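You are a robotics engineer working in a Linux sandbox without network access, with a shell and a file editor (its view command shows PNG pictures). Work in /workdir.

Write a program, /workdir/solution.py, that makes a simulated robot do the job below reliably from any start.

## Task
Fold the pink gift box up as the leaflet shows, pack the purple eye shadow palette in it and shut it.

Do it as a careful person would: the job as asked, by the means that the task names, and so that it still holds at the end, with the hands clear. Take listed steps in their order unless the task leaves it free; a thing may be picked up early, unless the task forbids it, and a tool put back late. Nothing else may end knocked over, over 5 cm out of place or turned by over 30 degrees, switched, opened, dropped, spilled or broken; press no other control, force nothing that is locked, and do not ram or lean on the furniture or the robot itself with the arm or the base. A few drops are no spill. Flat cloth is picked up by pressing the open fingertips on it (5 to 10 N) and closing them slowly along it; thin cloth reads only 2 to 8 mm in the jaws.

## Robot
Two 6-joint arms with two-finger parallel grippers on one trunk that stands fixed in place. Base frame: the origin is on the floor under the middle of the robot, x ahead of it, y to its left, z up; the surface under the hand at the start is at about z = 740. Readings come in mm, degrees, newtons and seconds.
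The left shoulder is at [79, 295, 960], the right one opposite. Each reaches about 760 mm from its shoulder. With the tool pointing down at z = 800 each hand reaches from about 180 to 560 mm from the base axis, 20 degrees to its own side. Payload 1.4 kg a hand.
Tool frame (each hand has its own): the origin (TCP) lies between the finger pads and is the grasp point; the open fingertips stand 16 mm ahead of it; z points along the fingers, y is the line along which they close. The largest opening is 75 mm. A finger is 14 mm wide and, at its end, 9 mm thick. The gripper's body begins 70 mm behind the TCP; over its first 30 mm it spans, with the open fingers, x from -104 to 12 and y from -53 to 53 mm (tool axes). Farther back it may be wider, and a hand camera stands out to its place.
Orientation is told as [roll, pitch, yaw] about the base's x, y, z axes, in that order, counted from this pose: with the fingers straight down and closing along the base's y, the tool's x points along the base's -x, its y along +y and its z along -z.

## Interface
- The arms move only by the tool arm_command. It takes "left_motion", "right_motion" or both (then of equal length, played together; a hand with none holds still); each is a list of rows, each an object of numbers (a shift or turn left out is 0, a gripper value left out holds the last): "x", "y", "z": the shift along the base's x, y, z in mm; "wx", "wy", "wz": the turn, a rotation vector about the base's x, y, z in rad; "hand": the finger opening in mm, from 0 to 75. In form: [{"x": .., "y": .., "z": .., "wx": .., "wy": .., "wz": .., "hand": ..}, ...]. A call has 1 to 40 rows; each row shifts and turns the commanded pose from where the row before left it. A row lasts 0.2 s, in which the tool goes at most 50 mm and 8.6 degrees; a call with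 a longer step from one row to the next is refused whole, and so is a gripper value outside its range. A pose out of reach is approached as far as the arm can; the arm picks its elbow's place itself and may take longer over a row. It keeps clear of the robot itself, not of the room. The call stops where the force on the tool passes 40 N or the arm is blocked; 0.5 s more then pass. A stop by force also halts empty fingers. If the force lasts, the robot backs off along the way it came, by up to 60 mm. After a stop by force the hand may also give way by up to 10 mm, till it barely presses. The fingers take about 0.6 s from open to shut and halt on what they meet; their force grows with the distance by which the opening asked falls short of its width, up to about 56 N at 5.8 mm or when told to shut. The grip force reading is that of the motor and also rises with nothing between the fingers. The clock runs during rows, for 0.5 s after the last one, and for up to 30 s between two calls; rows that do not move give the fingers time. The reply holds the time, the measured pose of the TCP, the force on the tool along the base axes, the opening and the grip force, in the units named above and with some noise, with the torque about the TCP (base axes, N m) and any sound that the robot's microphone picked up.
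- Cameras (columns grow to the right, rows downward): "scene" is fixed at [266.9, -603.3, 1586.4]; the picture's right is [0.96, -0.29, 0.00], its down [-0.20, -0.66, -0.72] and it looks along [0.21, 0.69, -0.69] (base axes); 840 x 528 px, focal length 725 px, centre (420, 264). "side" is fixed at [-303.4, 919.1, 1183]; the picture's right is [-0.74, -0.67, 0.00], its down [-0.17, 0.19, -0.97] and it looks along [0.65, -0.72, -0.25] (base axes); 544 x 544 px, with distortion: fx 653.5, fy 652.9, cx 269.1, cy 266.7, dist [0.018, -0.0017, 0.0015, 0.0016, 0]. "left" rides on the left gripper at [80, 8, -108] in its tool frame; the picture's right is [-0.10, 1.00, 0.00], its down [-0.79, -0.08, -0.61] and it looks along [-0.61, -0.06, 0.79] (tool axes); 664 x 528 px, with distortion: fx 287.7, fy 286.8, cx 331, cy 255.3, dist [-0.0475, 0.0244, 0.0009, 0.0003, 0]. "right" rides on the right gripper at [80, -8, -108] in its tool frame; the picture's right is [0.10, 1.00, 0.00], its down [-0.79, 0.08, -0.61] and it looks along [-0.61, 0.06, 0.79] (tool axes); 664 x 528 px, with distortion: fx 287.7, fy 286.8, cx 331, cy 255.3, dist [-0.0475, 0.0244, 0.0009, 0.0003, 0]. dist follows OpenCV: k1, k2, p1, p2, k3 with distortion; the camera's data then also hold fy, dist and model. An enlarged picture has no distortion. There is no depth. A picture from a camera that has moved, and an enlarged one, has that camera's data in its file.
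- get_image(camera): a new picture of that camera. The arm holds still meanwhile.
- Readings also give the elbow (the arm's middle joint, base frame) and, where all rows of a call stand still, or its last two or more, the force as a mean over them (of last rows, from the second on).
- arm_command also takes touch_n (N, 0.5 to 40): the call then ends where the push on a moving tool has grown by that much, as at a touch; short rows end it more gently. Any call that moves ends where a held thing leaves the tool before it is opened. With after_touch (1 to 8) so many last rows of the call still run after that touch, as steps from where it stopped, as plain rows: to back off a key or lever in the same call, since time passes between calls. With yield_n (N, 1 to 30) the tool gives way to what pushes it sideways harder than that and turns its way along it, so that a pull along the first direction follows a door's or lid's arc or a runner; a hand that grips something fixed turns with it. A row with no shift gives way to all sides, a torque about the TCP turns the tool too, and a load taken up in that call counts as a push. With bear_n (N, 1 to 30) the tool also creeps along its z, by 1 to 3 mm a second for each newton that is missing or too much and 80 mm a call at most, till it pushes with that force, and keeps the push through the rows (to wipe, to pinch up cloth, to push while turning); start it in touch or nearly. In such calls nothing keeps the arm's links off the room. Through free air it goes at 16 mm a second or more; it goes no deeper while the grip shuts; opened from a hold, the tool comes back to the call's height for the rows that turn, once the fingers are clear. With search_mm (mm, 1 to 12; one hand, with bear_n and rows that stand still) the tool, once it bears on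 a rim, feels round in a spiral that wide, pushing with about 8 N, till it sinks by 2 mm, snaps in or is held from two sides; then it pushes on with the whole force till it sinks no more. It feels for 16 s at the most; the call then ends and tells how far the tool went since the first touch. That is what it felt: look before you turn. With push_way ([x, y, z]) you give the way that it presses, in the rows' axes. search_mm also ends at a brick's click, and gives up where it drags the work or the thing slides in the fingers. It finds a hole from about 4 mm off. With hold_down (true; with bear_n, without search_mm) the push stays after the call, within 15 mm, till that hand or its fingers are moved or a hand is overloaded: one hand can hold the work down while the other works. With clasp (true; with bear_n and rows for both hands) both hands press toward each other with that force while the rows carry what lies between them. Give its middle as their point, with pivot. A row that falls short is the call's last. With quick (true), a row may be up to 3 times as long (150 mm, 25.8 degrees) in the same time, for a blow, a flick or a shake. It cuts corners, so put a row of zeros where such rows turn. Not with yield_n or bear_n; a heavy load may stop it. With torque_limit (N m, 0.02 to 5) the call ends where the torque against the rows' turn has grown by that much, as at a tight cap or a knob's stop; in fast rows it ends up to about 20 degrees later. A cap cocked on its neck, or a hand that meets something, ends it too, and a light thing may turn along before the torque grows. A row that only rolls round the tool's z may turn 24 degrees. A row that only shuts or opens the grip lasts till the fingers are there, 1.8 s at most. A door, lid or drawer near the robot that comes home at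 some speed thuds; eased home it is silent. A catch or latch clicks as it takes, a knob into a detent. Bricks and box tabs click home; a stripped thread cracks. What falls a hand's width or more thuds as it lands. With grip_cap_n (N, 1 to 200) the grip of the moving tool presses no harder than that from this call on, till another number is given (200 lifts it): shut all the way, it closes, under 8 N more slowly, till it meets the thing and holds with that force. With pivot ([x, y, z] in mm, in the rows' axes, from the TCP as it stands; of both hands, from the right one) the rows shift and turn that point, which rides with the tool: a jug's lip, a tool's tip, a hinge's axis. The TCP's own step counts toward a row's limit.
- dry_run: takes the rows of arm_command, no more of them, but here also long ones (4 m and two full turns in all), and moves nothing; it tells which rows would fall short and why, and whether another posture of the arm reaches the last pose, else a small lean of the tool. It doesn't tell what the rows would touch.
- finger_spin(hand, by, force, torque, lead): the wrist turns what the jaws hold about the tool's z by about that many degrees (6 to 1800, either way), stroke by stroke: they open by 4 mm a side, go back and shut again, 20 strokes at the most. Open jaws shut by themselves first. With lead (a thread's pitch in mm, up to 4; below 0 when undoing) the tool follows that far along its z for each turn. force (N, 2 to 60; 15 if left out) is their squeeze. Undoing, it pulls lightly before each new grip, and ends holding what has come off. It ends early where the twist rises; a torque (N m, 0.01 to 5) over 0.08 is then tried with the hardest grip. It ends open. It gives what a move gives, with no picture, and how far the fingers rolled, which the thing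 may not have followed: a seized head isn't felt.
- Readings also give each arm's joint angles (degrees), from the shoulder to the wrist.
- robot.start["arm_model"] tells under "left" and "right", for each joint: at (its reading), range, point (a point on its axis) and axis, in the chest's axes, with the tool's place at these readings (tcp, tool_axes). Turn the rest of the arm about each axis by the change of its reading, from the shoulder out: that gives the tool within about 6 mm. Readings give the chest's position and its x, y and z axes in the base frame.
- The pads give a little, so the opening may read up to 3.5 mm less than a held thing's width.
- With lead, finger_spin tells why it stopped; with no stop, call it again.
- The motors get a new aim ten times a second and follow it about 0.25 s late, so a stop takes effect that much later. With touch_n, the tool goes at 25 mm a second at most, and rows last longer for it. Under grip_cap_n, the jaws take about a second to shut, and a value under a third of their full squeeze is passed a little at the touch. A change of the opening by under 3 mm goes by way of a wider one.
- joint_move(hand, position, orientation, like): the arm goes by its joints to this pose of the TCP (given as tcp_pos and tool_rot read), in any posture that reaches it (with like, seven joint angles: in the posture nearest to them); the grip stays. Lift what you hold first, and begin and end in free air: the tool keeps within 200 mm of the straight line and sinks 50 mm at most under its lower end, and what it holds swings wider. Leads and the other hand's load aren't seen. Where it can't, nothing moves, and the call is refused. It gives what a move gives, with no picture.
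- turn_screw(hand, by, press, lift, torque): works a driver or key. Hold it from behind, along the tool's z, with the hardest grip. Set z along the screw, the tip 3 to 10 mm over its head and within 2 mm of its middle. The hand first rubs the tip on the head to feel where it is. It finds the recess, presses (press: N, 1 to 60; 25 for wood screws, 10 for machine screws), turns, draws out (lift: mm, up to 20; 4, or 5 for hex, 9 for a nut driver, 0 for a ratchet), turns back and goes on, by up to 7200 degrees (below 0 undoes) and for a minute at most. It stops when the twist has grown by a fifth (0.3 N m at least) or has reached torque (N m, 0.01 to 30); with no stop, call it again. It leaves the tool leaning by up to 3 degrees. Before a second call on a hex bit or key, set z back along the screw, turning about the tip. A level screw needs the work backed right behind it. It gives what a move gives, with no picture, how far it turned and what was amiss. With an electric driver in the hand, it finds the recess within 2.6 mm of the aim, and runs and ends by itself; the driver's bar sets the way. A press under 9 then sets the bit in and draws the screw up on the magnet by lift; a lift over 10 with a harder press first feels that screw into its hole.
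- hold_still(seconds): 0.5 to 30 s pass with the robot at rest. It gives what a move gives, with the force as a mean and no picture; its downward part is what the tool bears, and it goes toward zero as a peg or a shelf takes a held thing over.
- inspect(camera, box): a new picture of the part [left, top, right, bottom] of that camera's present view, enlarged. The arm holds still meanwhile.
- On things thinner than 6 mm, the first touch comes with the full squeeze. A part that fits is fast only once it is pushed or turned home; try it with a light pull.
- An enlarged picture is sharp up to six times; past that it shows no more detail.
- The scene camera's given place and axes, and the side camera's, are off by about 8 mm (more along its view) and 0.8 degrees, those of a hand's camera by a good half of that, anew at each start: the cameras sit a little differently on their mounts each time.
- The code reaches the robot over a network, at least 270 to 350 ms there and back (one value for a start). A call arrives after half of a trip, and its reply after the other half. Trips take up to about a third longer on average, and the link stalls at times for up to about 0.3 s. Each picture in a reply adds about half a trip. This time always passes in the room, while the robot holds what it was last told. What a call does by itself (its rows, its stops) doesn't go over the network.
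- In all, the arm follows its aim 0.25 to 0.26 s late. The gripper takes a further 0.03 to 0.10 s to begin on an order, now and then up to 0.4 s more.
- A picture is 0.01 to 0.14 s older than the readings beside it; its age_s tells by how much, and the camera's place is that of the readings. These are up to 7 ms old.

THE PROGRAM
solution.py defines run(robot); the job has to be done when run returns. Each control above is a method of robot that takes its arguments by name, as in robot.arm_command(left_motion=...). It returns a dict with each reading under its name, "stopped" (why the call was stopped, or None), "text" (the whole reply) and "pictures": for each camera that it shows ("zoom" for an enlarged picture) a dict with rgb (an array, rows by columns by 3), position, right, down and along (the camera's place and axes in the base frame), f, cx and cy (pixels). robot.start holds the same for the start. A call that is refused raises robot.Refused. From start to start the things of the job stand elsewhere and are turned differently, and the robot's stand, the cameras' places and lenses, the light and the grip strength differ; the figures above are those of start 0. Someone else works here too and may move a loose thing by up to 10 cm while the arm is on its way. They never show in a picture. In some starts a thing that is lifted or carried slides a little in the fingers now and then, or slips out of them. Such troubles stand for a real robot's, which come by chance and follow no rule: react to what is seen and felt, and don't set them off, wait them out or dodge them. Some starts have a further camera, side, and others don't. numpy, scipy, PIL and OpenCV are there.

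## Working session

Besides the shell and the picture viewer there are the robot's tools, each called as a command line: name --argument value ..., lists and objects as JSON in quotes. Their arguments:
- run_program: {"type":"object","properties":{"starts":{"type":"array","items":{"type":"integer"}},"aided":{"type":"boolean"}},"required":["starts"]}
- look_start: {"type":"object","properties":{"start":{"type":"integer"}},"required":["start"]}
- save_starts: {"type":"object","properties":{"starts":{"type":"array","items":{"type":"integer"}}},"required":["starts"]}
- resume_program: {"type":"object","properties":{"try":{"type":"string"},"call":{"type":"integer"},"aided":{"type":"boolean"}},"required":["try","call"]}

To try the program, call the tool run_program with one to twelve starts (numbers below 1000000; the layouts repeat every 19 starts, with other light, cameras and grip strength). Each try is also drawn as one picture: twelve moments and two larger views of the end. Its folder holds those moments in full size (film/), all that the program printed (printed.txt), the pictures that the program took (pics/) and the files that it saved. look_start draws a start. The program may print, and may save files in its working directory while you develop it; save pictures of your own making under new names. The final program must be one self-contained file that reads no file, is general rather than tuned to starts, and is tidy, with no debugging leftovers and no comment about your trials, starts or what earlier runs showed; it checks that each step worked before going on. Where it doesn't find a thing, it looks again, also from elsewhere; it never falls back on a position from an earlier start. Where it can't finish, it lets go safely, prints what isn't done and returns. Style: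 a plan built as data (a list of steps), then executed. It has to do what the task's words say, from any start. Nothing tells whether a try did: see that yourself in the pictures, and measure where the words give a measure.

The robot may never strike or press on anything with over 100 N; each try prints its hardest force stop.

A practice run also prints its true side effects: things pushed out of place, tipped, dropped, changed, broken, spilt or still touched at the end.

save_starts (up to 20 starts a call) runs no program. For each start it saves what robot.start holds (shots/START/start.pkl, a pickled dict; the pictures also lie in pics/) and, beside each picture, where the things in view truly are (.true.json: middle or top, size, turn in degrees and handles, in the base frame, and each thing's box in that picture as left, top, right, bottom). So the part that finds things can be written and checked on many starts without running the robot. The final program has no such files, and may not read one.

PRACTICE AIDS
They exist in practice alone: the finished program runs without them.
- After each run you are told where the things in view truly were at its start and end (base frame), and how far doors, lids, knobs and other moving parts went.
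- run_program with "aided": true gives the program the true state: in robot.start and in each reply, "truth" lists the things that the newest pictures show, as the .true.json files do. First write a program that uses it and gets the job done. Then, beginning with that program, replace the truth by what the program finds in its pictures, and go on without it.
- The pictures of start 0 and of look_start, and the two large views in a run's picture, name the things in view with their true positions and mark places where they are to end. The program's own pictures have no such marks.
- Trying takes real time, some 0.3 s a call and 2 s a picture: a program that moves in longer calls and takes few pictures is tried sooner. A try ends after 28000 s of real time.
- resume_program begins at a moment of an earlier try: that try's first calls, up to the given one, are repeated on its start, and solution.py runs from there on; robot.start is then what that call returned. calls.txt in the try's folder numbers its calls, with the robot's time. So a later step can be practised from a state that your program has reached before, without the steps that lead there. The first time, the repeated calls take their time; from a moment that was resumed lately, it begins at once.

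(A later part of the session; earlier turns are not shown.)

```bash
cd /workdir; cat job.py see.py dev.py vdata.py solution.py
```

```text
from skills import *
from collections import namedtuple
SIDES,FRONT_EARS,BACK_EARS,LID=vec(382,113,45),vec(336,46,19),vec(370,108,-13),vec(376,50,-5)
PALETTE=vec(48,27)
def corners(place,half): return apply(flat(place),[(x*half[0],y*half[1],0) for x,y in((1,1),(1,0),(1,-1),(0,-1),(-1,-1),(-1,0),(-1,1),(0,1))])
def clearance(place):
    """How far a palette that lies so stays from all the places that the blank will cover."""
    P=corners(place,PALETTE); out=[np.linalg.norm(P[:,:2]-CENTRE,axis=1).min()-205]
    for p in(FRONT_EARS,BACK_EARS,LID):
        Q=np.abs(apply(inv(flat(p)),P)[:,:2]-(0,43))-(82,194); out.append(np.where(Q.max(1)>0,np.linalg.norm(np.maximum(Q,0),axis=1),Q.max(1)).min())
    return min(out)
class Job(Worker):
    surveyed=False; first=None
    def find(s):
        s.withdraw(); s.eyes.find_blank()
    def centred(s): return s.eyes.box is not None and np.linalg.norm(apply(flat(s.eyes.box),MIDDLE)[:2]-CENTRE)<30
    def learn(s):
        misses=s.survey(); s.show('cal',len(misses),misses.max().round(1),s.eyes.box,misses[-6:],*[(s.arms[h].cal[18:]*100).round() for h in HANDS])
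        s.surveyed=len(misses)>=19 and misses.max()<8
    def palette_clear(s):
        p=s.eyes.palette
        return p is not None and clearance(p)>4 and s.can_carry(p,LID,20)
    def can_carry(s,a,b,most,spare=3):
        return any(abs(lean)<=most and min(s.arms['right'].margin(shift(z=z)@flat(b)@rz(k)@G) for z in(0,60))>spare for lean,G in s.palette_grips(a) for k in(0,180))
    def park_palette(s):
        options=[]
        for x in range(330,580,10):
            for y in range(-260,-30,10):
                for yaw in range(0,180,20):
                    p=vec(x,y,yaw); room=min(clearance(p),s.eyes.room(p))
                    if room>10: options.append((min(room,35)-np.linalg.norm((p-s.eyes.palette)[:2])/50,p))
        for lean in(10,20):
            for _,p in sorted(options,key=lambda o:-o[0]):
                if s.can_carry(p,LID,lean,8) and s.can_carry(s.eyes.palette,p,30):
                    s.show('park',p,_); return s.carry(p)
        raise Trouble('there is no free place for the palette')
    def far_side(s):
        if s.first is None: s.first=max(('sideL','sideR'),key=lambda n:s.hinge(n)[0,3])
        return s.first
    def at(s,p): return np.linalg.norm((s.eyes.box-p)[:2])<18 and abs(wrap(s.eyes.box[2]-p[2]))<6
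    def curl(s): return s.eyes.angle('top')+s.eyes.angle('inner')
    def lock(s):
        s.reroll()
        if not s.body.clicks: s.crest()
    def pack(s): s.carry(s.eyes.box,floor=CARD)
    def packed(s): return np.linalg.norm((s.eyes.palette-s.eyes.box)[:2])<30
Step=namedtuple('Step','what act done tries place moves',defaults=(None,()))
def bent(name,least): return lambda j:j.eyes.angle(name)>=least
def folding(what,name,to,least,place): return Step(what,lambda j:j.fold(name,to),bent(name,least),12,place,(name,))
def turning(what,name,to,least,place): return Step(what,lambda j:j.ear(name,to),bent(name,least),3,place,(name,))
FRONT=('front','top','inner')
PLAN=[
    Step('find the blank',lambda j:None,lambda j:j.eyes.box is not None,3),
    Step('slide the blank to the middle',Job.drag,Job.centred,5),
    Step('measure the arms',Job.learn,lambda j:j.surveyed,3),
    Step('put the palette aside',Job.park_palette,Job.palette_clear,4),
    Step('fold the first side up',lambda j:j.fold(j.far_side(),153),lambda j:j.eyes.angle(j.far_side())>=76,12,None,('sideL','sideR')),
    folding('fold the left side up','sideL',153,76,SIDES),
    folding('fold the right side up','sideR',153,76,SIDES),
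    turning('turn the left front ear in','fearL',135,70,FRONT_EARS),
    turning('turn the right front ear in','fearR',135,70,FRONT_EARS),
    turning('turn the left back ear in','bearL',156,85,BACK_EARS),
    turning('turn the right back ear in','bearR',156,85,BACK_EARS),
    Step('lift the inner wall',Job.lift_inner,lambda j:j.curl()>=11 or j.eyes.angle('front')>25,5,BACK_EARS,FRONT),
    Step('raise the front wall',Job.shovel,bent('front',28),3,BACK_EARS,FRONT),
    Step('crease the top of the front wall',Job.nip,lambda j:j.curl()>=52,3,LID,FRONT),
    Step('roll the inner wall over the ears',Job.roll,lambda j:j.curl()>=120 and j.eyes.angle('front')>80,3,LID,FRONT),
    Step('click the tabs into their slots',Job.lock,lambda j:j.body.clicks>0,5,LID,FRONT),
    Step('press the front wall home',Job.crest,bent('top',83),2,LID,FRONT),
    folding('crease the left wing','wingL',160,88,LID),
    folding('crease the right wing','wingR',160,88,LID),
    folding('crease the flap','flap',115,58,LID),
    Step('raise the back wall',Job.raise_lid,bent('back',16),2,LID,('back','lid','flap')),
    Step('stand the back wall up',Job.stand_back,bent('back',42),2,None,('back','lid','flap')),
    Step('pack the palette',Job.pack,Job.packed,4),
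    Step('shut the lid',Job.close,lambda j:min(j.eyes.angle('back'),j.eyes.angle('lid'))>82,1,None,('back','lid','flap')),
]
def execute(job,plan):
    for step in plan:
        tries=moves=0
        while not step.done(job):
            if tries==step.tries or moves==8: return step
            try:
                if step.place is not None and not job.at(step.place): moves+=1; job.show('move',step.place); job.repose(step.place)
                else: tries+=1; job.show('step',step.what); step.act(job)
            except (Trouble,job.body.robot.Refused) as e:
                job.show('TROUBLE',e); job.let_go()
            job.look(*step.moves) if job.surveyed else job.find()
from core import *
from vis import *

MIDDLE = vec(0, 45, 0)
CARD = 3.0
FINGER_ENDS = np.array([(x, y, 0) for x in (-7, 7) for y in (-8, 8)])
CENTRE = vec(350, 145)
CELL, AREA = 4, (0, -400, 900, 600)


def ground(view, layer, z=TABLE + 2):
    """A layer of a picture as seen from straight above."""
    x, y = np.meshgrid(np.arange(AREA[0], AREA[2], CELL), np.arange(AREA[1], AREA[3], CELL))
    P = (np.dstack([x, y, 0 * x + z]) - view.p) @ view.R
    return samp(layer, view.proj(P)) * (P[..., 2] > 20)


def match_blank(view):
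    """Place of the flat blank anywhere on the table, and how well it fits."""
    n, best = 55, (-1,)
    plan = np.pad(ground(view, view.S).astype(np.float32), n)
    for yaw in range(0, 360, 5):
        shape = np.zeros((2 * n + 1, 2 * n + 1), np.uint8)
        for name in NAMES:
            corners = apply(rz(yaw), [vec(x, y, 0) - MIDDLE for x, y in PANELS[name][3]])[:, :2] / CELL + n
            cv2.fillConvexPoly(shape, np.round(corners * 16).astype(np.int32), 1, shift=4)
        ring = cv2.dilate(shape, np.ones((7, 7))) - shape
        _, score, _, at = cv2.minMaxLoc(cv2.matchTemplate(plan, np.float32((shape - 0.7 * ring) / shape.sum()), cv2.TM_CCORR))
        best = max(best, (score, yaw, at))
    score, yaw, at = best
    return vec(*(vec(*at) * CELL + AREA[:2] - apply(rz(yaw), MIDDLE)[:2]), wrap(yaw)), score


class Eyes:
    def __init__(self, body):
        self.body, self.robot, self.arms = body, body.robot, body.arms
        self.box, self.angles, self.palette = None, {}, None
        self.fix = {h: np.eye(4) for h in HANDS}
        self.shots, self.touches = [], []

    def base(self):
        return flat(self.box)

    def angle(self, name):
        return self.angles.get(name, 0.0)

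    def view(self, camera, part=None, resting=False):
        reply = self.robot.inspect(camera=camera, box=part) if part else self.robot.get_image(camera=camera)
        view = View(reply["pictures"]["zoom" if part else camera])
        if camera in HANDS:
            arm = self.arms[camera]
            T = arm.pose() @ arm.camera() @ (self.fix[camera] if resting else np.eye(4))
            view.R, view.p = T[:3, :3], T[:3, 3]
        return view

    def find_blank(self, cameras=("scene", "left", "right")):
        for camera in cameras:
            box, score = match_blank(self.view(camera))
            if score > 0.7:
                self.box = box
                return True
        return False

    def survey(self, hand, part=None):
        """Measure the hand camera's pose over the flat blank and keep it for the calibration."""
        arm, view, F = self.arms[hand], self.view(hand, part), frames({})
        guess = inv(flat(self.box)) @ arm.pose() @ arm.camera()
        model = lambda x: (F, [((guess @ twist(x))[:3, :3], (guess @ twist(x))[:3, 3])])
        x, info = fit([view], model, np.zeros(6), vec(15, 15, 15, 4, 4, 4), (70, 40, 30, 15, 8, 4, 3)[0 if part else 1:])
        if info["n"] > 60 and info["rms"] < 0.7:
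            W = np.linalg.inv(np.linalg.cholesky(info["cov"] + np.diag(vec(.5, .5, .5, .15, .15, .15) ** 2)))
            self.shots.append((hand, arm.q.copy(), arm.levers(arm.q)[1], guess @ twist(x), W))
        return view

    def calibrate(self):
        arms, box0 = self.arms, self.box.copy()
        def split(x):
            return {h: CAL_MEAN + CAL_SPREAD * part for h, part in zip(HANDS, np.split(x[3:], 2))}, box0 + x[:3] * vec(20, 20, 5)
        def misses(x):
            cal, box = split(x)
            B = inv(flat(box))
            return [W @ untwist(inv(seen) @ B @ arms[h].true_pose(q, w, cal[h]) @ arms[h].camera(cal[h])) for h, q, w, seen, W in self.shots] + [
                [(apply(arms[h].true_pose(q, w, cal[h]), FINGER_ENDS)[:, 2].min() - TABLE - CARD) / 0.5] for h, q, w in self.touches]
        x0 = np.r_[0, 0, 0, np.concatenate([(arms[h].cal - CAL_MEAN) / CAL_SPREAD for h in HANDS])]
        r = least_squares(lambda x: np.concatenate(misses(x) + [x]), x0, max_nfev=6)
        cal, self.box = split(r.x)
        for h in HANDS:
            arm = arms[h]
            q = arm.plan(arm.goal, arm.push)[0]
            arm.cal = cal[h]
            arm.goal = arm.true_pose(q, arm.levers(q)[1])
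        return np.array([np.linalg.norm(m) for m in misses(r.x)])

    def look(self, *moved):
        self.views = [self.view(h, CROP[h], True) for h in HANDS]


CROP = {"left": [140, 35, 510, 329], "right": [215, 112, 480, 323]}
from job import *
np.set_printoptions(suppress=True,precision=1,linewidth=170)
SHORT={'pink gift box':'box','purple eye shadow palette':'pal','left side':'sideL','right side':'sideR','left front ear':'fearL','right front ear':'fearR','left back ear':'bearL','right back ear':'bearR','front wall':'front','wall top':'top','inner wall':'inner','back wall':'back','lid':'lid','lid flap':'flap','left lid wing':'wingL','right lid wing':'wingR','folded lilac t-shirt':'shirt'}
HINGES=[n for n in SHORT.values() if n not in('box','pal','shirt')]
class Spy:
    """wraps the robot and keeps the newest truth"""
    def __init__(s,robot): s._r=robot; s.start=robot.start; s.Refused=robot.Refused; s.T={}; s.clock=0; s.calls=0; s.states={}; s.log={}; s.job=None; s.looks=[]; s.note(robot.start)
    def note(s,r):
        s.clock=r.get('clock',s.clock)
        for t in r.get('truth',[])[::-1]:
            n=SHORT.get(t['name']) or SHORT.get(t['name'].replace('pink gift box ',''))
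            if n: s.T[n]=dict(t,at=s.clock)
    def __getattr__(s,n):
        def f(**k):
            r=getattr(s._r,n)(**k); s.note(r); s.calls+=1; s.log[s.calls]=(n,{a:b for a,b in r.items() if a not in('pictures','truth')},{m:t['now'] for m,t in s.T.items() if 'now' in t and t['at']==s.clock})
            extra=[l[:110] for l in r['text'].split('\n') if l and not l.startswith(('left_','right_','chest','clock')) and 'joints allow' not in l and 'stops so far' not in l and 'held thing' not in l] if n=='arm_command' else 0
            if extra: say('   NOTE',s.calls,extra)
            return r
        return f
    def snap(s):
        j=s.job; s.states[s.calls]=pickle.dumps(({h:j.arms[h].__dict__ for h in HANDS},{k:v for k,v in j.eyes.__dict__.items() if k not in('body','robot','arms','views')},s.T,{k:v for k,v in j.__dict__.items() if k not in('body','eyes','arms')},j.body.clicks))
    def box(s,n='box'): b=s.T[n]; return vec(*b['centre'][:2],b['yaw'])
    def ang(s,*ns): return ' '.join('%s=%s%s'%(n,s.T[n]['now'] if n in s.T else None,'' if n in s.T and s.T[n]['at']==s.clock else '?') for n in ns)
LINES=[]
def say(*a): LINES.append(' '.join(map(str,a))); (ECHO and print(*a))
ECHO=False
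def unflat(T): return vec(T[0,3],T[1,3],heading(T[:2,0]))
class Truth(Eyes):
    W=np.eye(4)
    def calibrate(s):
        r=super().calibrate(); s.W=flat(s.box)@inv(flat(s.robot.box())); return r
    def tell(s):
        r=s.robot; s.box=unflat(s.W@flat(r.box())); s.angles={n:r.T[n]['now'] for n in HINGES if n in r.T}
        if 'pal' in r.T: s.palette=unflat(s.W@flat(r.box('pal')))
    def look(s,*moved):
        before=s.box,dict(s.angles); r=s.robot
        super().look(*moved)
        if s.palette is None or not s.angle('sideL')+s.angle('sideR')>5 or s.angle('back')>35: s.views+=[s.view('right'),s.view('scene')]
        s.tell(); r.looks.append(dict(call=r.calls,views=[(cv2.imencode('.jpg',v.rgb,[1,96,cv2.IMWRITE_JPEG_SAMPLING_FACTOR,cv2.IMWRITE_JPEG_SAMPLING_FACTOR_444])[1],v.f,v.c,v.R,v.p) for v in s.views],before=before,moved=moved,box=s.box,angles=dict(s.angles),fresh=[n for n in r.T if r.T[n]['at']>=r.clock-2],palette=s.palette,clicks=s.body.clicks))
        say('   LOOK',r.calls,'t=%d'%r.clock,r.box().round(),' '.join('%s=%.0f'%(n,s.angle(n)) for n in moved)); r.snap()
    def room(s,p):
        P=corners(p,PALETTE); y=s.robot.T['shirt']['centre'][1]+143 if 'shirt' in s.robot.T else -400
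        return min(P[:,1].min()-y,max(555,s.robot.T['shirt']['centre'][0]+224 if 'shirt' in s.robot.T else 0)-P[:,0].max(),P[:,0].min()-290)
class Dev(Job):
    def show(s,tag,hand=None,H=None,*names):
        r=s.body.robot
        if not(isinstance(hand,str) and hand in HANDS): return say(r.calls,tag,hand,*([H,*names] if H is not None else []))
        a=s.arms[hand]; T=inv(H)@a.pose()
        if tag=='holder': return say('   holder',hand,'low z %.1f'%apply(T,[(x,y,0) for x in(-7,7) for y in(-8,8)])[:,2].min(),'F',a.force().round())
        say('  ',r.calls,tag,T[:3,3].round(),'tilt %.0f'%np.degrees(np.arcsin(T[0,2])),'F',(H[:3,:3].T@a.force()).round(),'w %.1f g %.0f'%(a.width,s.body.reply[hand+'_grasp_force']),r.ang(*names+(('top','front') if 'inner' in names else ())).replace('fear','f').replace('side','s'))
def session(f,eyes_class=None):
    def run(robot):
        robot=Spy(robot); body=Body(robot); eyes=(eyes_class or Truth)(body); robot.job=job=Dev(body,eyes)
        if robot.start['clock']>0:
            name,call=open('/workdir/resume.txt').read().split(); robot.calls=int(call)
            robot.states={k:v for k,v in pickle.load(open('/workdir/runs/%s/states.pkl'%name,'rb')).items() if k<=robot.calls}
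            a,e,T,j,body.clicks=pickle.loads(robot.states[robot.calls]); eyes.__dict__.update(e); job.__dict__.update(j); robot.T={**T,**robot.T}
            for h in HANDS:
                arm=body.arms[h]; q=arm.q.copy(); arm.__dict__.update(a[h])
                if np.abs(q-arm.q).max()>.5: say('replay differs',h,q-arm.q); arm.read(robot.start); arm.resync()
        try: print('RESULT',f(job))
        except Trouble as e: print('TROUBLE',e)
        except Exception:
            import traceback; print(traceback.format_exc()[-600:])
        finally:
            for n,x in(('states',robot.states),('log',robot.log),('looks',robot.looks)): pickle.dump(x,open(n+'.pkl','wb'))
            open('say.txt','w').write('\n'.join(LINES)+'\n')
    return run
"""recorded looks (development only)"""
from track import *
np.set_printoptions(suppress=True,precision=1,linewidth=170)
def mk(t):
    jpg,f,c,R,p=t
    return View(dict(rgb=cv2.imdecode(jpg,1),f=f[0],fy=f[1],cx=c[0],cy=c[1],right=R[:,0],down=R[:,1],along=R[:,2],position=p))
def looks(name): return pickle.load(open('/workdir/runs/%s/looks.pkl'%name,'rb'))
def sheet(ims,cols,w,out='/tmp/m.png'):
    ims=[cv2.resize(i,(w,round(w*.795)),interpolation=cv2.INTER_AREA) for i in ims]
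    while len(ims)%cols: ims.append(ims[0]*0)
    cv2.imwrite(out,np.vstack([np.hstack(ims[i:i+cols]) for i in range(0,len(ims),cols)]))
def draw(v,place,angles,col=(0,255,0),im=None):
    im=np.ascontiguousarray(v.rgb[...,::-1]) if im is None else im
    F=inv(v.pose)@flat(place)@frames(angles); P=np.einsum('nij,nj->ni',F[RIM_PANEL],RIM); uv=v.project(P); d,_=cast(F,v.rays(uv))
    for u in uv[d>P[:,2]-1]: cv2.circle(im,tuple(np.round(u).astype(int)),1,col,-1)
    return im
def fixes(L):
    out=[]
    for t in L[0]['views'][:2]:
        r=align(mk(t),L[0]['box']); out.append(r[0] if r else np.eye(4))
    return out
def views(l,fx):
    V=[mk(t) for t in l['views'][:2]]
    for v,f in zip(V,fx): v.pose=v.pose@f
    return V
import sys; sys.path.insert(0,'/workdir')
from dev import *
@session
def run(job):
  step=execute(job,PLAN); job.rest(); return step and step.what
```

```bash
cd /workdir; cat /tmp/all.sh /tmp/t1.py /tmp/t4.py /tmp/t2.py /tmp/t5.py; cat ghost.py; python -c "import black" ; python -c "import yapf"; python -c "import autopep8"; python --version; nproc
```

```text
export OMP_NUM_THREADS=1 OPENBLAS_NUM_THREADS=1; cd /workdir; ls runs | grep "^$1" | xargs -P2 -n1 python3 /tmp/t1.py; python3 /tmp/t4.py $1
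import sys; sys.path.insert(0,'/workdir')
from vdata import *
cv2.setNumThreads(1)
def test(name,verbose=False):
    L=looks(name); fx=fixes(L); ang={}; out=[]
    for l in L[1:]:
        V=views(l,fx); t0=time.process_time(); T=l['angles']
        place,ang,q,n=track(V,l['before'][0],ang,l['moved']); dt=time.process_time()-t0
        e={k:ang[k]-T.get(k,0) for k in HINGES if k in l['fresh'] and k not in('top','inner')}; e['curl']=ang['top']+ang['inner']-T['top']-T['inner']
        if T['front']>80 and T['top']+T['inner']>170: e.pop('fearL',0); e.pop('fearR',0)
        d=place-l['box']; d[2]=wrap(d[2]); out.append((l['call'],place,dict(ang),q,n,d,e,T,l['moved'],dt))
    pickle.dump(out,open('/tmp/tr_%s.pkl'%name,'wb'))
for n in sys.argv[1:]: test(n)
import sys,glob; sys.path.insert(0,'/workdir')
from vdata import *
R=[(f[8:-4],)+r for f in sorted(glob.glob('/tmp/tr_%s*.pkl'%sys.argv[1])) for r in pickle.load(open(f,'rb'))]
D=np.array([r[6] for r in R]); print(len(R),'pose mean',D.mean(0),'sd',D.std(0),'max',np.abs(D).max(0),'q min %.2f'%min(r[4] for r in R),'dt %.1f'%np.mean([r[10] for r in R]))
G={}
for name,call,place,ang,q,n,d,e,T,moved,dt in R:
    for k,v in e.items():
        t=T.get(k,T['top']+T['inner']); g=k if k[:4]=='wing' else k.rstrip('LR'); b=int(np.digitize(t,[3,28,66,84,130])); G.setdefault((g,b),[]).append((v,t,name[4:].replace('start','')+':%d'%call))
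for (g,b),x in sorted(G.items()):
    v=np.array([a[0] for a in x]); w=sorted(x,key=lambda a:-abs(a[0]-np.median(v)))[:3]
    print('%-6s ~%3.0f n=%3d  med %5.1f sd %4.1f '%(g,np.median([a[1] for a in x]),len(v),np.median(v),v.std()),' '.join('%s(%+.0f)'%(a[2],a[0]) for a in w if abs(a[0]-np.median(v))>4))
print([(r[0][9:],r[1],r[6]) for r in R if np.abs(r[6]).max()>2.5])
import sys; sys.path.insert(0,'/workdir')
from vdata import *
def show(items,zoom=2):
    ims=[]
    for name,call in items:
        L=looks(name); fx=fixes(L); l=next(l for l in L if l['call']==call); V=views(l,fx)
        r=next(r for r in pickle.load(open('/tmp/tr_%s.pkl'%name,'rb')) if r[0]==call)
        print(call,[round(sum(v.likeness(flat(p)@frames(a)) for v in V)) for p,a in((r[1],r[2]),(l['box'],l['angles']),(r[1],l['angles']))],[refine(V,p,a)[2] for p,a in((r[1],r[2]),(r[1],l['angles']))])
        for v in V:
            F=inv(v.pose)@flat(l['box'])@frames(l['angles']); uv=v.project(CORNERS@F.transpose(0,2,1)).reshape(-1,2); c=(uv.min(0)+uv.max(0))/2; h=max((uv.max(0)-uv.min(0))*(.795,1))/2+10
            v.rgb=cv2.warpAffine(v.rgb,np.array([[1,0,-c[0]+h/.795],[0,1,-c[1]+h]])*262/h,(664,524),flags=cv2.INTER_CUBIC); v.f=v.f*262/h; v.c=(v.c-c+(h/.795,h))*262/h
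            v.rgb=np.uint8(255*(v.rgb/255.)**.7)
            ims.append(draw(v,r[1],r[2],(255,0,0),draw(v,l['box'],l['angles'])))
    sheet(ims,2 if len(ims)<5 else 4,664 if len(ims)<5 else 490)
if __name__=='__main__': show([(a.split(':')[0],int(a.split(':')[1])) for a in sys.argv[1:]])
import sys; sys.path.insert(0,'/workdir')
from vdata import *
ims=[]
for name,call in(('046_start22',438),('046_start19',513),('046_start26',286)):
    L=looks(name); fx=fixes(L); l=next(l for l in L if l['call']==call); print({k:round(v) for k,v in l['angles'].items()})
    for v in views(l,fx):
        F=inv(v.pose)@flat(l['box'])@frames(l['angles']); ks=[NAMES.index(n) for n in(('flap','wingL','wingR','back') if call>300 else('front','inner','sideL','sideR'))]
        uv=v.project(CORNERS@F.transpose(0,2,1))[ks].reshape(-1,2); c=(uv.min(0)+uv.max(0))/2; h=max((uv.max(0)-uv.min(0))*(.795,1))/2+6; k=380/h
        im=cv2.warpAffine(v.rgb[...,::-1],np.array([[1,0,-c[0]+h/.795],[0,1,-c[1]+h]])*k,(956,760),flags=cv2.INTER_CUBIC); im=np.uint8(255*(im/255.)**.7)
        for z,col in((0,(255,0,0)),(3,(0,160,0))):
            X=RIM.copy(); X[:,2]=z; P=np.einsum('nij,nj->ni',F[RIM_PANEL],X); u=v.project(P); d,_=cast(F,v.rays(u))
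            for q in ((u-c+(h/.795,h))*k)[d>P[:,2]-4]: cv2.circle(im,tuple(np.round(q).astype(int)),2,col,-1)
        ims.append(im)
sheet(ims,2,860)
"""kinematic rehearsal of the skills (development only)"""
from dev import *
ST=pickle.load(open('/workdir/shots/10/start.pkl','rb'))
class R0:
    start=ST; Refused=Trouble; calls=0
    class T0(dict):
        def __missing__(s,k): return {'now':0}
    T=T0()
    def box(s): return vec(0,0,0)
    def dry_run(s,**k): return dict(text='')
class Ghost(Body):
    def move(s,cap=None,**ways):
        for h,w in ways.items():
            arm=s.arms[h]; _,st=s._rows(arm,s._track(arm,w))
            for T,_,_,want,_ in st:
                m=np.minimum(want-Q_LOW,Q_HIGH-want); k=m.argmin()
                if m[k]<s.least[0]: s.least=(m[k],h[0]+str(k+1))
            arm.goal,arm.push,arm.opening,arm.aim_q,arm.drag=st[-1]; arm.q=arm.plan(arm.goal,arm.push)[0]; arm.width=s.w
        return True
    def wait(s,t): pass
    def settle(s,*a,**k): pass
class G(Job):
    def travel(s,hand,T,opening=None):
        s.route(hand,T,opening); arm=s.arms[hand]; arm.goal=T; arm.push=np.zeros(6); arm.aim_q=arm.q=arm.plan(T,arm.push)[0]
        if arm.q is None: raise Trouble('x')
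def rehearse(act,box,ang,w=56,pal=None,cal=None):
    b=Ghost(R0()); b.least=(99,''); b.w=w; e=Eyes(b); e.box=vec(*box); e.angles=ang; e.palette=pal; j=G(b,e)
    for h in HANDS:
        if cal: b.arms[h].cal=cal[h]
        b.arms[h].goal=REST[h]
    try: act(j)
    except Trouble as x: return -9,str(x)[:9]
    return b.least
def table(name,act,p,ang,xs=(-20,0,20),ys=(-25,0,25),yaws=(-10,0,10),**k):
    print(name,p,'rows y',ys,'groups yaw',yaws,'cols x',xs)
    for dy in ys: print('  ',' | '.join(' '.join('%3.0f%-2s'%(lambda r:(r[0],r[1] if r[0]>-9 else '--'))(rehearse(act,p+vec(dx,dy,dw),ang,**k)) for dx in xs) for dw in yaws))
Python 3.13.15
2Traceback (most recent call last):
  File "<string>", line 1, in <module>
    import black
ModuleNotFoundError: No module named 'black'
Traceback (most recent call last):
  File "<string>", line 1, in <module>
    import yapf
ModuleNotFoundError: No module named 'yapf'
Traceback (most recent call last):
  File "<string>", line 1, in <module>
    import autopep8
ModuleNotFoundError: No module named 'autopep8'
```

```bash
cd /workdir; cat runs/046_start22/say.txt | cut -c1-170
```

```text
0 step find the blank
3 step slide the blank to the middle
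   8 press [-0. 77.  1.] tilt -0 F [ -0.   0. -10.] w 0.0 g 37 
   9 dragged [64. 84. -0.] tilt -0 F [ 4.  0. -8.] w 0.0 g 37 
13 step measure the arms
   holder left low z 3.6 F [ 0. -0. -9.]
   holder left low z 3.9 F [  0.   0. -15.]
   holder left low z 4.2 F [  0.   0. -25.]
   holder right low z 0.9 F [ 0. -0. -7.]
   holder right low z 1.4 F [ -0.  -1. -13.]
   holder right low z 1.6 F [ -1.  -1. -23.]
67 cal 24 3.2 [323.8 105.8 -34.6] [0.2 0.  0.2 0.2 0.1 0. ] [ 5.  4.  7. 64. 54. 50. 38.] [   5.    3.   14.   41.   55.   50. -104.]
   LOOK 73 t=152 [319. 104. -35.] 
73 step fold the first side up
   75 down 0.1 [13. -3.  1.] tilt -2 F [  1.   0. -14.] w 74.5 g 0 sR=0.2
   77 shut [13. -1.  1.] tilt -1 F [ -0.   0. -24.] w 66.1 g 10 sR=1.1
   78 roll [11. -3. 15.] tilt 21 F [ -2.   0. -20.] w 62.1 g 11 sR=36.6
   LOOK 85 t=181 [321. 102. -35.] sideL=0 sideR=14
85 step fold the first side up
   87 down 0.1 [12. -2.  1.] tilt -2 F [  1.   0. -14.] w 74.2 g 0 sR=13.5
   89 shut [13. -2.  1.] tilt -1 F [ -0.   0. -24.] w 62.3 g 9 sR=14.7
   NOTE 90 ['stopped in row 22 (left hand): the arm was blocked; the commanded pose is now the measured one']
   90 roll [-10.  -0.  15.] tilt 43 F [0. 0. 0.] w 10.7 g 2 sR=117.7
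   LOOK 95 t=214 [311. 112. -37.] sideL=1 sideR=64
95 step fold the first side up
   98 over [-24.   2.   9.] tilt 22 F [ -3.   1. -10.] w 22.6 g 1 sR=135.3
   LOOK 105 t=252 [307. 117. -37.] sideL=1 sideR=80
105 move [382. 113.  45.]
   LOOK 114 t=272 [376. 111.  45.] sideL=1
114 step fold the left side up
   116 down 0.5 [14.  1.  1.] tilt -2 F [  1.  -0. -14.] w 74.4 g 0 sL=1.0
   118 shut [11.  0.  1.] tilt -2 F [ -0.  -0. -25.] w 66.2 g 11 sL=0.9
   119 roll [ 8.  0. 15.] tilt 21 F [ -2.   0. -19.] w 61.8 g 13 sL=37.5
   LOOK 124 t=300 [375. 109.  45.] sideL=13
124 step fold the left side up
   126 down 0.5 [12.  0.  1.] tilt -2 F [  1.  -0. -14.] w 74.9 g 0 sL=13.3
   128 shut [10. -0.  1.] tilt -2 F [ -0.  -0. -25.] w 66.5 g 11 sL=13.3
   129 roll [-12.  -1.  17.] tilt 41 F [ -3.   0. -14.] w 27.2 g 0 sL=116.1
   LOOK 134 t=332 [376. 111.  45.] sideL=62
134 step fold the left side up
   137 over [-26.   1.   9.] tilt 21 F [ -2.  -0. -15.] w 25.3 g 2 sL=136.3
   LOOK 144 t=365 [377. 113.  46.] sideL=80
144 move [336.  46.  19.]
   LOOK 153 t=386 [333.  43.  19.] fearL=-1
153 step turn the left front ear in
   156 pinch [-80. -95.  20.] tilt 3 F [-0. -0. -0.] w 1.5 g 53 fL=0.3 sL=86.5
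   157 bent [-52. -23.  20.] tilt 2 F [ 1. -0. -0.] w 1.5 g 54 fL=133.1 sL=88.7
   holder left low z 0.9 F [ -0.  -1. -14.]
   LOOK 164 t=431 [326.  42.  21.] fearL=78
164 step turn the right front ear in
   168 pinch [ 80. -97.  19.] tilt -3 F [ 0.  0. -0.] w 1.7 g 54 fR=0.6 sR=86.9
   169 bent [ 50. -24.  21.] tilt -3 F [-0. -0.  0.] w 1.7 g 54 fR=133.1 sR=88.2
   holder left low z 0.8 F [ -0.  -0. -12.]
   LOOK 176 t=473 [330.  44.  20.] fearR=78
176 move [370. 108. -13.]
   LOOK 187 t=495 [365. 105. -13.] bearL=-1
187 step turn the left back ear in
   190 pinch [-80.  96.  20.] tilt 3 F [ 0. -1. -2.] w 1.8 g 55 bearL=0.2 sL=87.5
   191 bent [-62.  15.  22.] tilt 2 F [ 0. -0.  0.] w 1.8 g 53 bearL=154.0 sL=87.9
   holder right low z 2.0 F [ -1.   1. -14.]
   LOOK 198 t=541 [362. 106. -13.] bearL=91
198 step turn the right back ear in
   202 pinch [ 79. 107.  20.] tilt -4 F [ 0. -0. -1.] w 1.4 g 54 bearR=-0.7 sR=86.3
   203 bent [55.  4. 22.] tilt -4 F [ 0. -0. -1.] w 1.4 g 54 bearR=153.8 sR=86.1
   holder right low z 2.0 F [ -1.   0. -14.]
   LOOK 210 t=585 [362. 106. -13.] bearR=91
210 step lift the inner wall
   212 down 0.5 [14. -0.  1.] tilt -2 F [  1.  -0. -13.] w 74.5 g 0 inner=0.2 top=-0.1 front=-0.0
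   214 shut [12.  0.  2.] tilt -1 F [ -0.   0. -22.] w 65.6 g 11 inner=0.1 top=0.7 front=-0.1
   215 roll [ 5. -1. 21.] tilt 27 F [0. 0. 0.] w 43.1 g 0 inner=6.4 top=0.3 front=-0.0
   LOOK 220 t=610 [374. 116. -14.] front=-0 top=0 inner=6
220 step lift the inner wall
   222 down 0.5 [16.  0.  1.] tilt -2 F [  0.  -0. -14.] w 72.0 g 0 inner=6.4 top=0.4 front=-0.0
   224 shut [13.  1.  2.] tilt -1 F [ -1.   0. -22.] w 62.6 g 10 inner=7.1 top=0.9 front=-0.1
   225 roll [ 8.  1. 17.] tilt 26 F [ -3.   1. -17.] w 46.8 g 8 inner=35.6 top=11.2 front=0.3
   LOOK 230 t=638 [387. 127. -19.] front=-0 top=2 inner=13
230 move [370. 108. -13.]
   LOOK 239 t=658 [366. 106. -13.] front=0 top=2 inner=13
239 step raise the front wall
   holder left low z 1.6 F [  0.   0. -21.]
   243 up [-28.   4. 108.] tilt -55 F [-2. -0. -1.] w 54.0 g 0 inner=20.9 fL=88.4 fR=88.3 top=6.7 front=85.8
   LOOK 250 t=699 [366. 106. -13.] front=48 top=3 inner=15
250 move [376.  50.  -5.]
   LOOK 259 t=719 [372.  47.  -5.] front=47 top=3 inner=15
259 step crease the top of the front wall
   265 pinch [29. -7. 32.] tilt -25 F [-1. -0. -1.] w 2.3 g 54 inner=7.9 top=9.9 front=47.9
   266 bent 112 [ 52. -10.  11.] tilt 24 F [  2.  -1. -16.] w 2.2 g 54 inner=10.3 top=91.1 front=25.4
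   LOOK 272 t=752 [371.  44.  -5.] front=38 top=53 inner=11
272 step roll the inner wall over the ears
   279 curl [-10.   1.  43.] tilt -52 F [-6.  0. -2.] w 40.3 g 0 inner=15.3 fL=96.7 fR=99.1 sL=77.2 sR=75.3 top=50.6 front=86.3
   280 curl [-17.   3.  44.] tilt -17 F [ -0.  -0. -14.] w 33.6 g 1 inner=30.0 fL=106.3 fR=110.2 sL=82.8 sR=82.4 top=57.2 front=92.1
   283 curl [-8. -2.  5.] tilt 1 F [ 0. -0. -6.] w 30.5 g 3 inner=51.7 fL=90.4 fR=90.2 sL=90.2 sR=90.2 top=98.0 front=90.6
   289 clinch [-7.  1.  9.] tilt -0 F [ 0. -0. -0.] w 13.4 g 0 inner=107.7 top=70.1 front=89.6
   LOOK 295 t=807 [371.  44.  -5.] front=90 top=70 inner=108
295 step click the tabs into their slots
   306 clinch [-5.  0.  7.] tilt 0 F [-0. -0. -1.] w 12.4 g 0 inner=103.8 top=74.9 front=89.5
   NOTE 310 ['heard: click, click']
   310 press [-8.  1. 45.] tilt -1 F [  1.  -1. -24.] w 0.0 g 42 inner=91.0 top=88.1 front=89.6
   LOOK 315 t=851 [373.  43.  -5.] front=89 top=89 inner=90
315 step crease the left wing
   317 down -0.0 [ 1.  1. -1.] tilt -2 F [  1.   0. -14.] w 74.9 g 0 wingL=0.4
   319 shut [ 2.  1. -2.] tilt -1 F [  0.  -1. -20.] w 66.8 g 14 wingL=1.5
   320 roll [-0.  1. 11.] tilt 17 F [ -0.  -0. -21.] w 62.7 g 10 wingL=37.9
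   LOOK 325 t=884 [372.  43.  -5.] wingL=14
325 step crease the left wing
   327 down -0.0 [ 1.  2. -0.] tilt -2 F [  1.  -0. -13.] w 73.8 g 0 wingL=14.4
   329 shut [ 1.  2. -3.] tilt -1 F [  0.  -1. -20.] w 66.2 g 14 wingL=15.7
   330 roll [-22.   1.  10.] tilt 30 F [ -1.  -0. -20.] w 16.8 g 0 wingL=149.8
   LOOK 335 t=920 [372.  43.  -5.] wingL=81
335 step crease the left wing
   338 over [-32.   2.   7.] tilt 21 F [ -0.  -1. -17.] w 20.5 g 0 wingL=159.8
   LOOK 345 t=951 [371.  43.  -5.] wingL=94
345 step crease the right wing
   347 down 0.4 [ 8. -2.  1.] tilt -2 F [  1.   0. -15.] w 74.6 g 0 wingR=0.3
   NOTE 348 ['stopped in row 3 (left hand): the force on the tool passed its limit at 40 N (the readings are from after the ']
   349 shut [ 4. -3.  1.] tilt -1 F [ -0.   0. -23.] w 64.3 g 12 wingR=0.4
   350 roll [-12.  -4.   6.] tilt 15 F [ -1.   1. -20.] w 33.3 g 0 wingR=1.5
   LOOK 355 t=978 [371.  42.  -5.] wingR=2
355 step crease the right wing
   357 down 0.3 [ 4. -1.  0.] tilt -2 F [  1.   0. -14.] w 74.5 g 0 wingR=1.5
   359 shut [ 3. -2.  1.] tilt -1 F [ -0.   0. -23.] w 66.5 g 11 wingR=2.5
   360 roll [-0. -2. 11.] tilt 16 F [ -1.   0. -20.] w 62.6 g 12 wingR=38.3
   LOOK 365 t=1005 [371.  42.  -5.] wingR=14
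365 step crease the right wing
   367 down 0.3 [ 4. -3.  0.] tilt -2 F [  1.   1. -14.] w 74.3 g 0 wingR=14.1
   369 shut [ 5. -3.  2.] tilt -1 F [ -0.   0. -23.] w 63.6 g 10 wingR=16.6
   NOTE 370 ['stopped in row 16 (left hand): the arm was blocked (hand on something outside); the commanded pose is now the ']
   370 roll [-9. -2. 18.] tilt 34 F [0. 0. 0.] w 19.4 g 3 wingR=65.9
   LOOK 375 t=1032 [358.  40.  -2.] wingR=59
375 step crease the right wing
   378 over [-27.  -3.   7.] tilt 22 F [ -2.  -0. -12.] w 18.9 g 0 wingR=154.0
   LOOK 385 t=1064 [356.  39.  -1.] wingR=91
385 step crease the flap
   387 down 0.6 [ 4. -0. -0.] tilt -2 F [  1.   0. -15.] w 74.8 g 0 flap=0.8
   389 shut [2. 0. 1.] tilt -1 F [  0.   0. -26.] w 67.7 g 15 flap=1.5
   390 roll [-1.  1. 12.] tilt 16 F [ -1.  -0. -20.] w 63.5 g 9 flap=37.7
   LOOK 395 t=1094 [356.  39.  -1.] flap=14
395 step crease the flap
   397 down 0.4 [ 3. -1. -0.] tilt -2 F [  1.   0. -15.] w 74.4 g 0 flap=14.2
   399 shut [ 1. -0.  0.] tilt -2 F [  0.   0. -27.] w 67.7 g 14 flap=15.0
   400 roll [-15.   2.  15.] tilt 30 F [ -2.  -1. -20.] w 41.2 g 0 flap=101.0
   LOOK 405 t=1129 [356.  40.  -1.] flap=51
405 step crease the flap
   408 over [-24.  -0.  10.] tilt 20 F [ -0.  -0. -14.] w 37.7 g 1 flap=116.0
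   LOOK 415 t=1163 [356.  40.  -1.] flap=68
415 step raise the back wall
   417 pinch [149.   2.  10.] tilt -22 F [ 1. -0.  1.] w 2.0 g 54 back=-0.0 lid=0.0 flap=68.1 bearL=90.1 bearR=89.8
   420 up 55 [ 77.   1. 131.] tilt 24 F [-1. -0.  2.] w 2.0 g 54 back=48.4 lid=11.2 flap=54.2 bearL=90.1 bearR=89.8
   423 free [122.  -1. 116.] tilt 7 F [-0. -0.  3.] w 39.9 g 0 back=21.8? lid=0.5 flap=61.5 bearL=90.1 bearR=89.8
   LOOK 427 t=1200 [359.  40.  -1.] back=22 lid=0 flap=62
427 step stand the back wall up
   431 upright [ -8.  -0. 109.] tilt -46 F [-1.  0. -1.] w 0.1 g 40 back=90.6 lid=9.3 flap=61.5 bearL=90.1 bearR=90.0
   434 free [118.  -1. 102.] tilt -45 F [2. 0. 2.] w 0.1 g 40 back=47.8 lid=0.9 flap=61.5 bearL=90.0 bearR=90.0
   LOOK 438 t=1244 [361.  39.   0.] back=48 lid=1 flap=62
438 step pack the palette
   445 grip [1. 1. 0.] tilt -0 F [0. 0. 0.] w 53.3 g 21 
   LOOK 456 t=1278 [361.  36.   0.] 
456 step shut the lid
463 lower e=26.3 [-2.  3.] [-2. -1.] [-3. -9.] [ -1. -15.] 90.6 63.5 61.5
467 tuck e=26.3 [-1.  3.] [-10.  -1.] [-7. -7.] [ 6. -1.] 90.6 63.5 139.1
468 sink e=14.4 [-1. -0.] [-6.  5.] [ -7. -11.] [6. 0.] 90.6 73.9 130.6
469 in e=9.3 [4. 1.] [-0.  2.] [ -1. -10.] [-1.  2.] 87.9 83.2 93.6
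470 home e=-0.7 [3. 0.] [-1.  2.] [  1. -17.] [-1.  2.] 87.1 94.2 85.3
   471 held [-34.  -2.  44.] tilt 1 F [  1.   0. -17.] w 50.0 g 0 back=87.2 lid=94.8 flap=84.7
   473 free [-35.  -2.  89.] tilt 0 F [-0. -0. -0.] w 49.9 g 0 back=87.2 lid=94.6 flap=84.9
   LOOK 479 t=1344 [360.  29.   0.] back=87 lid=95 flap=85
```

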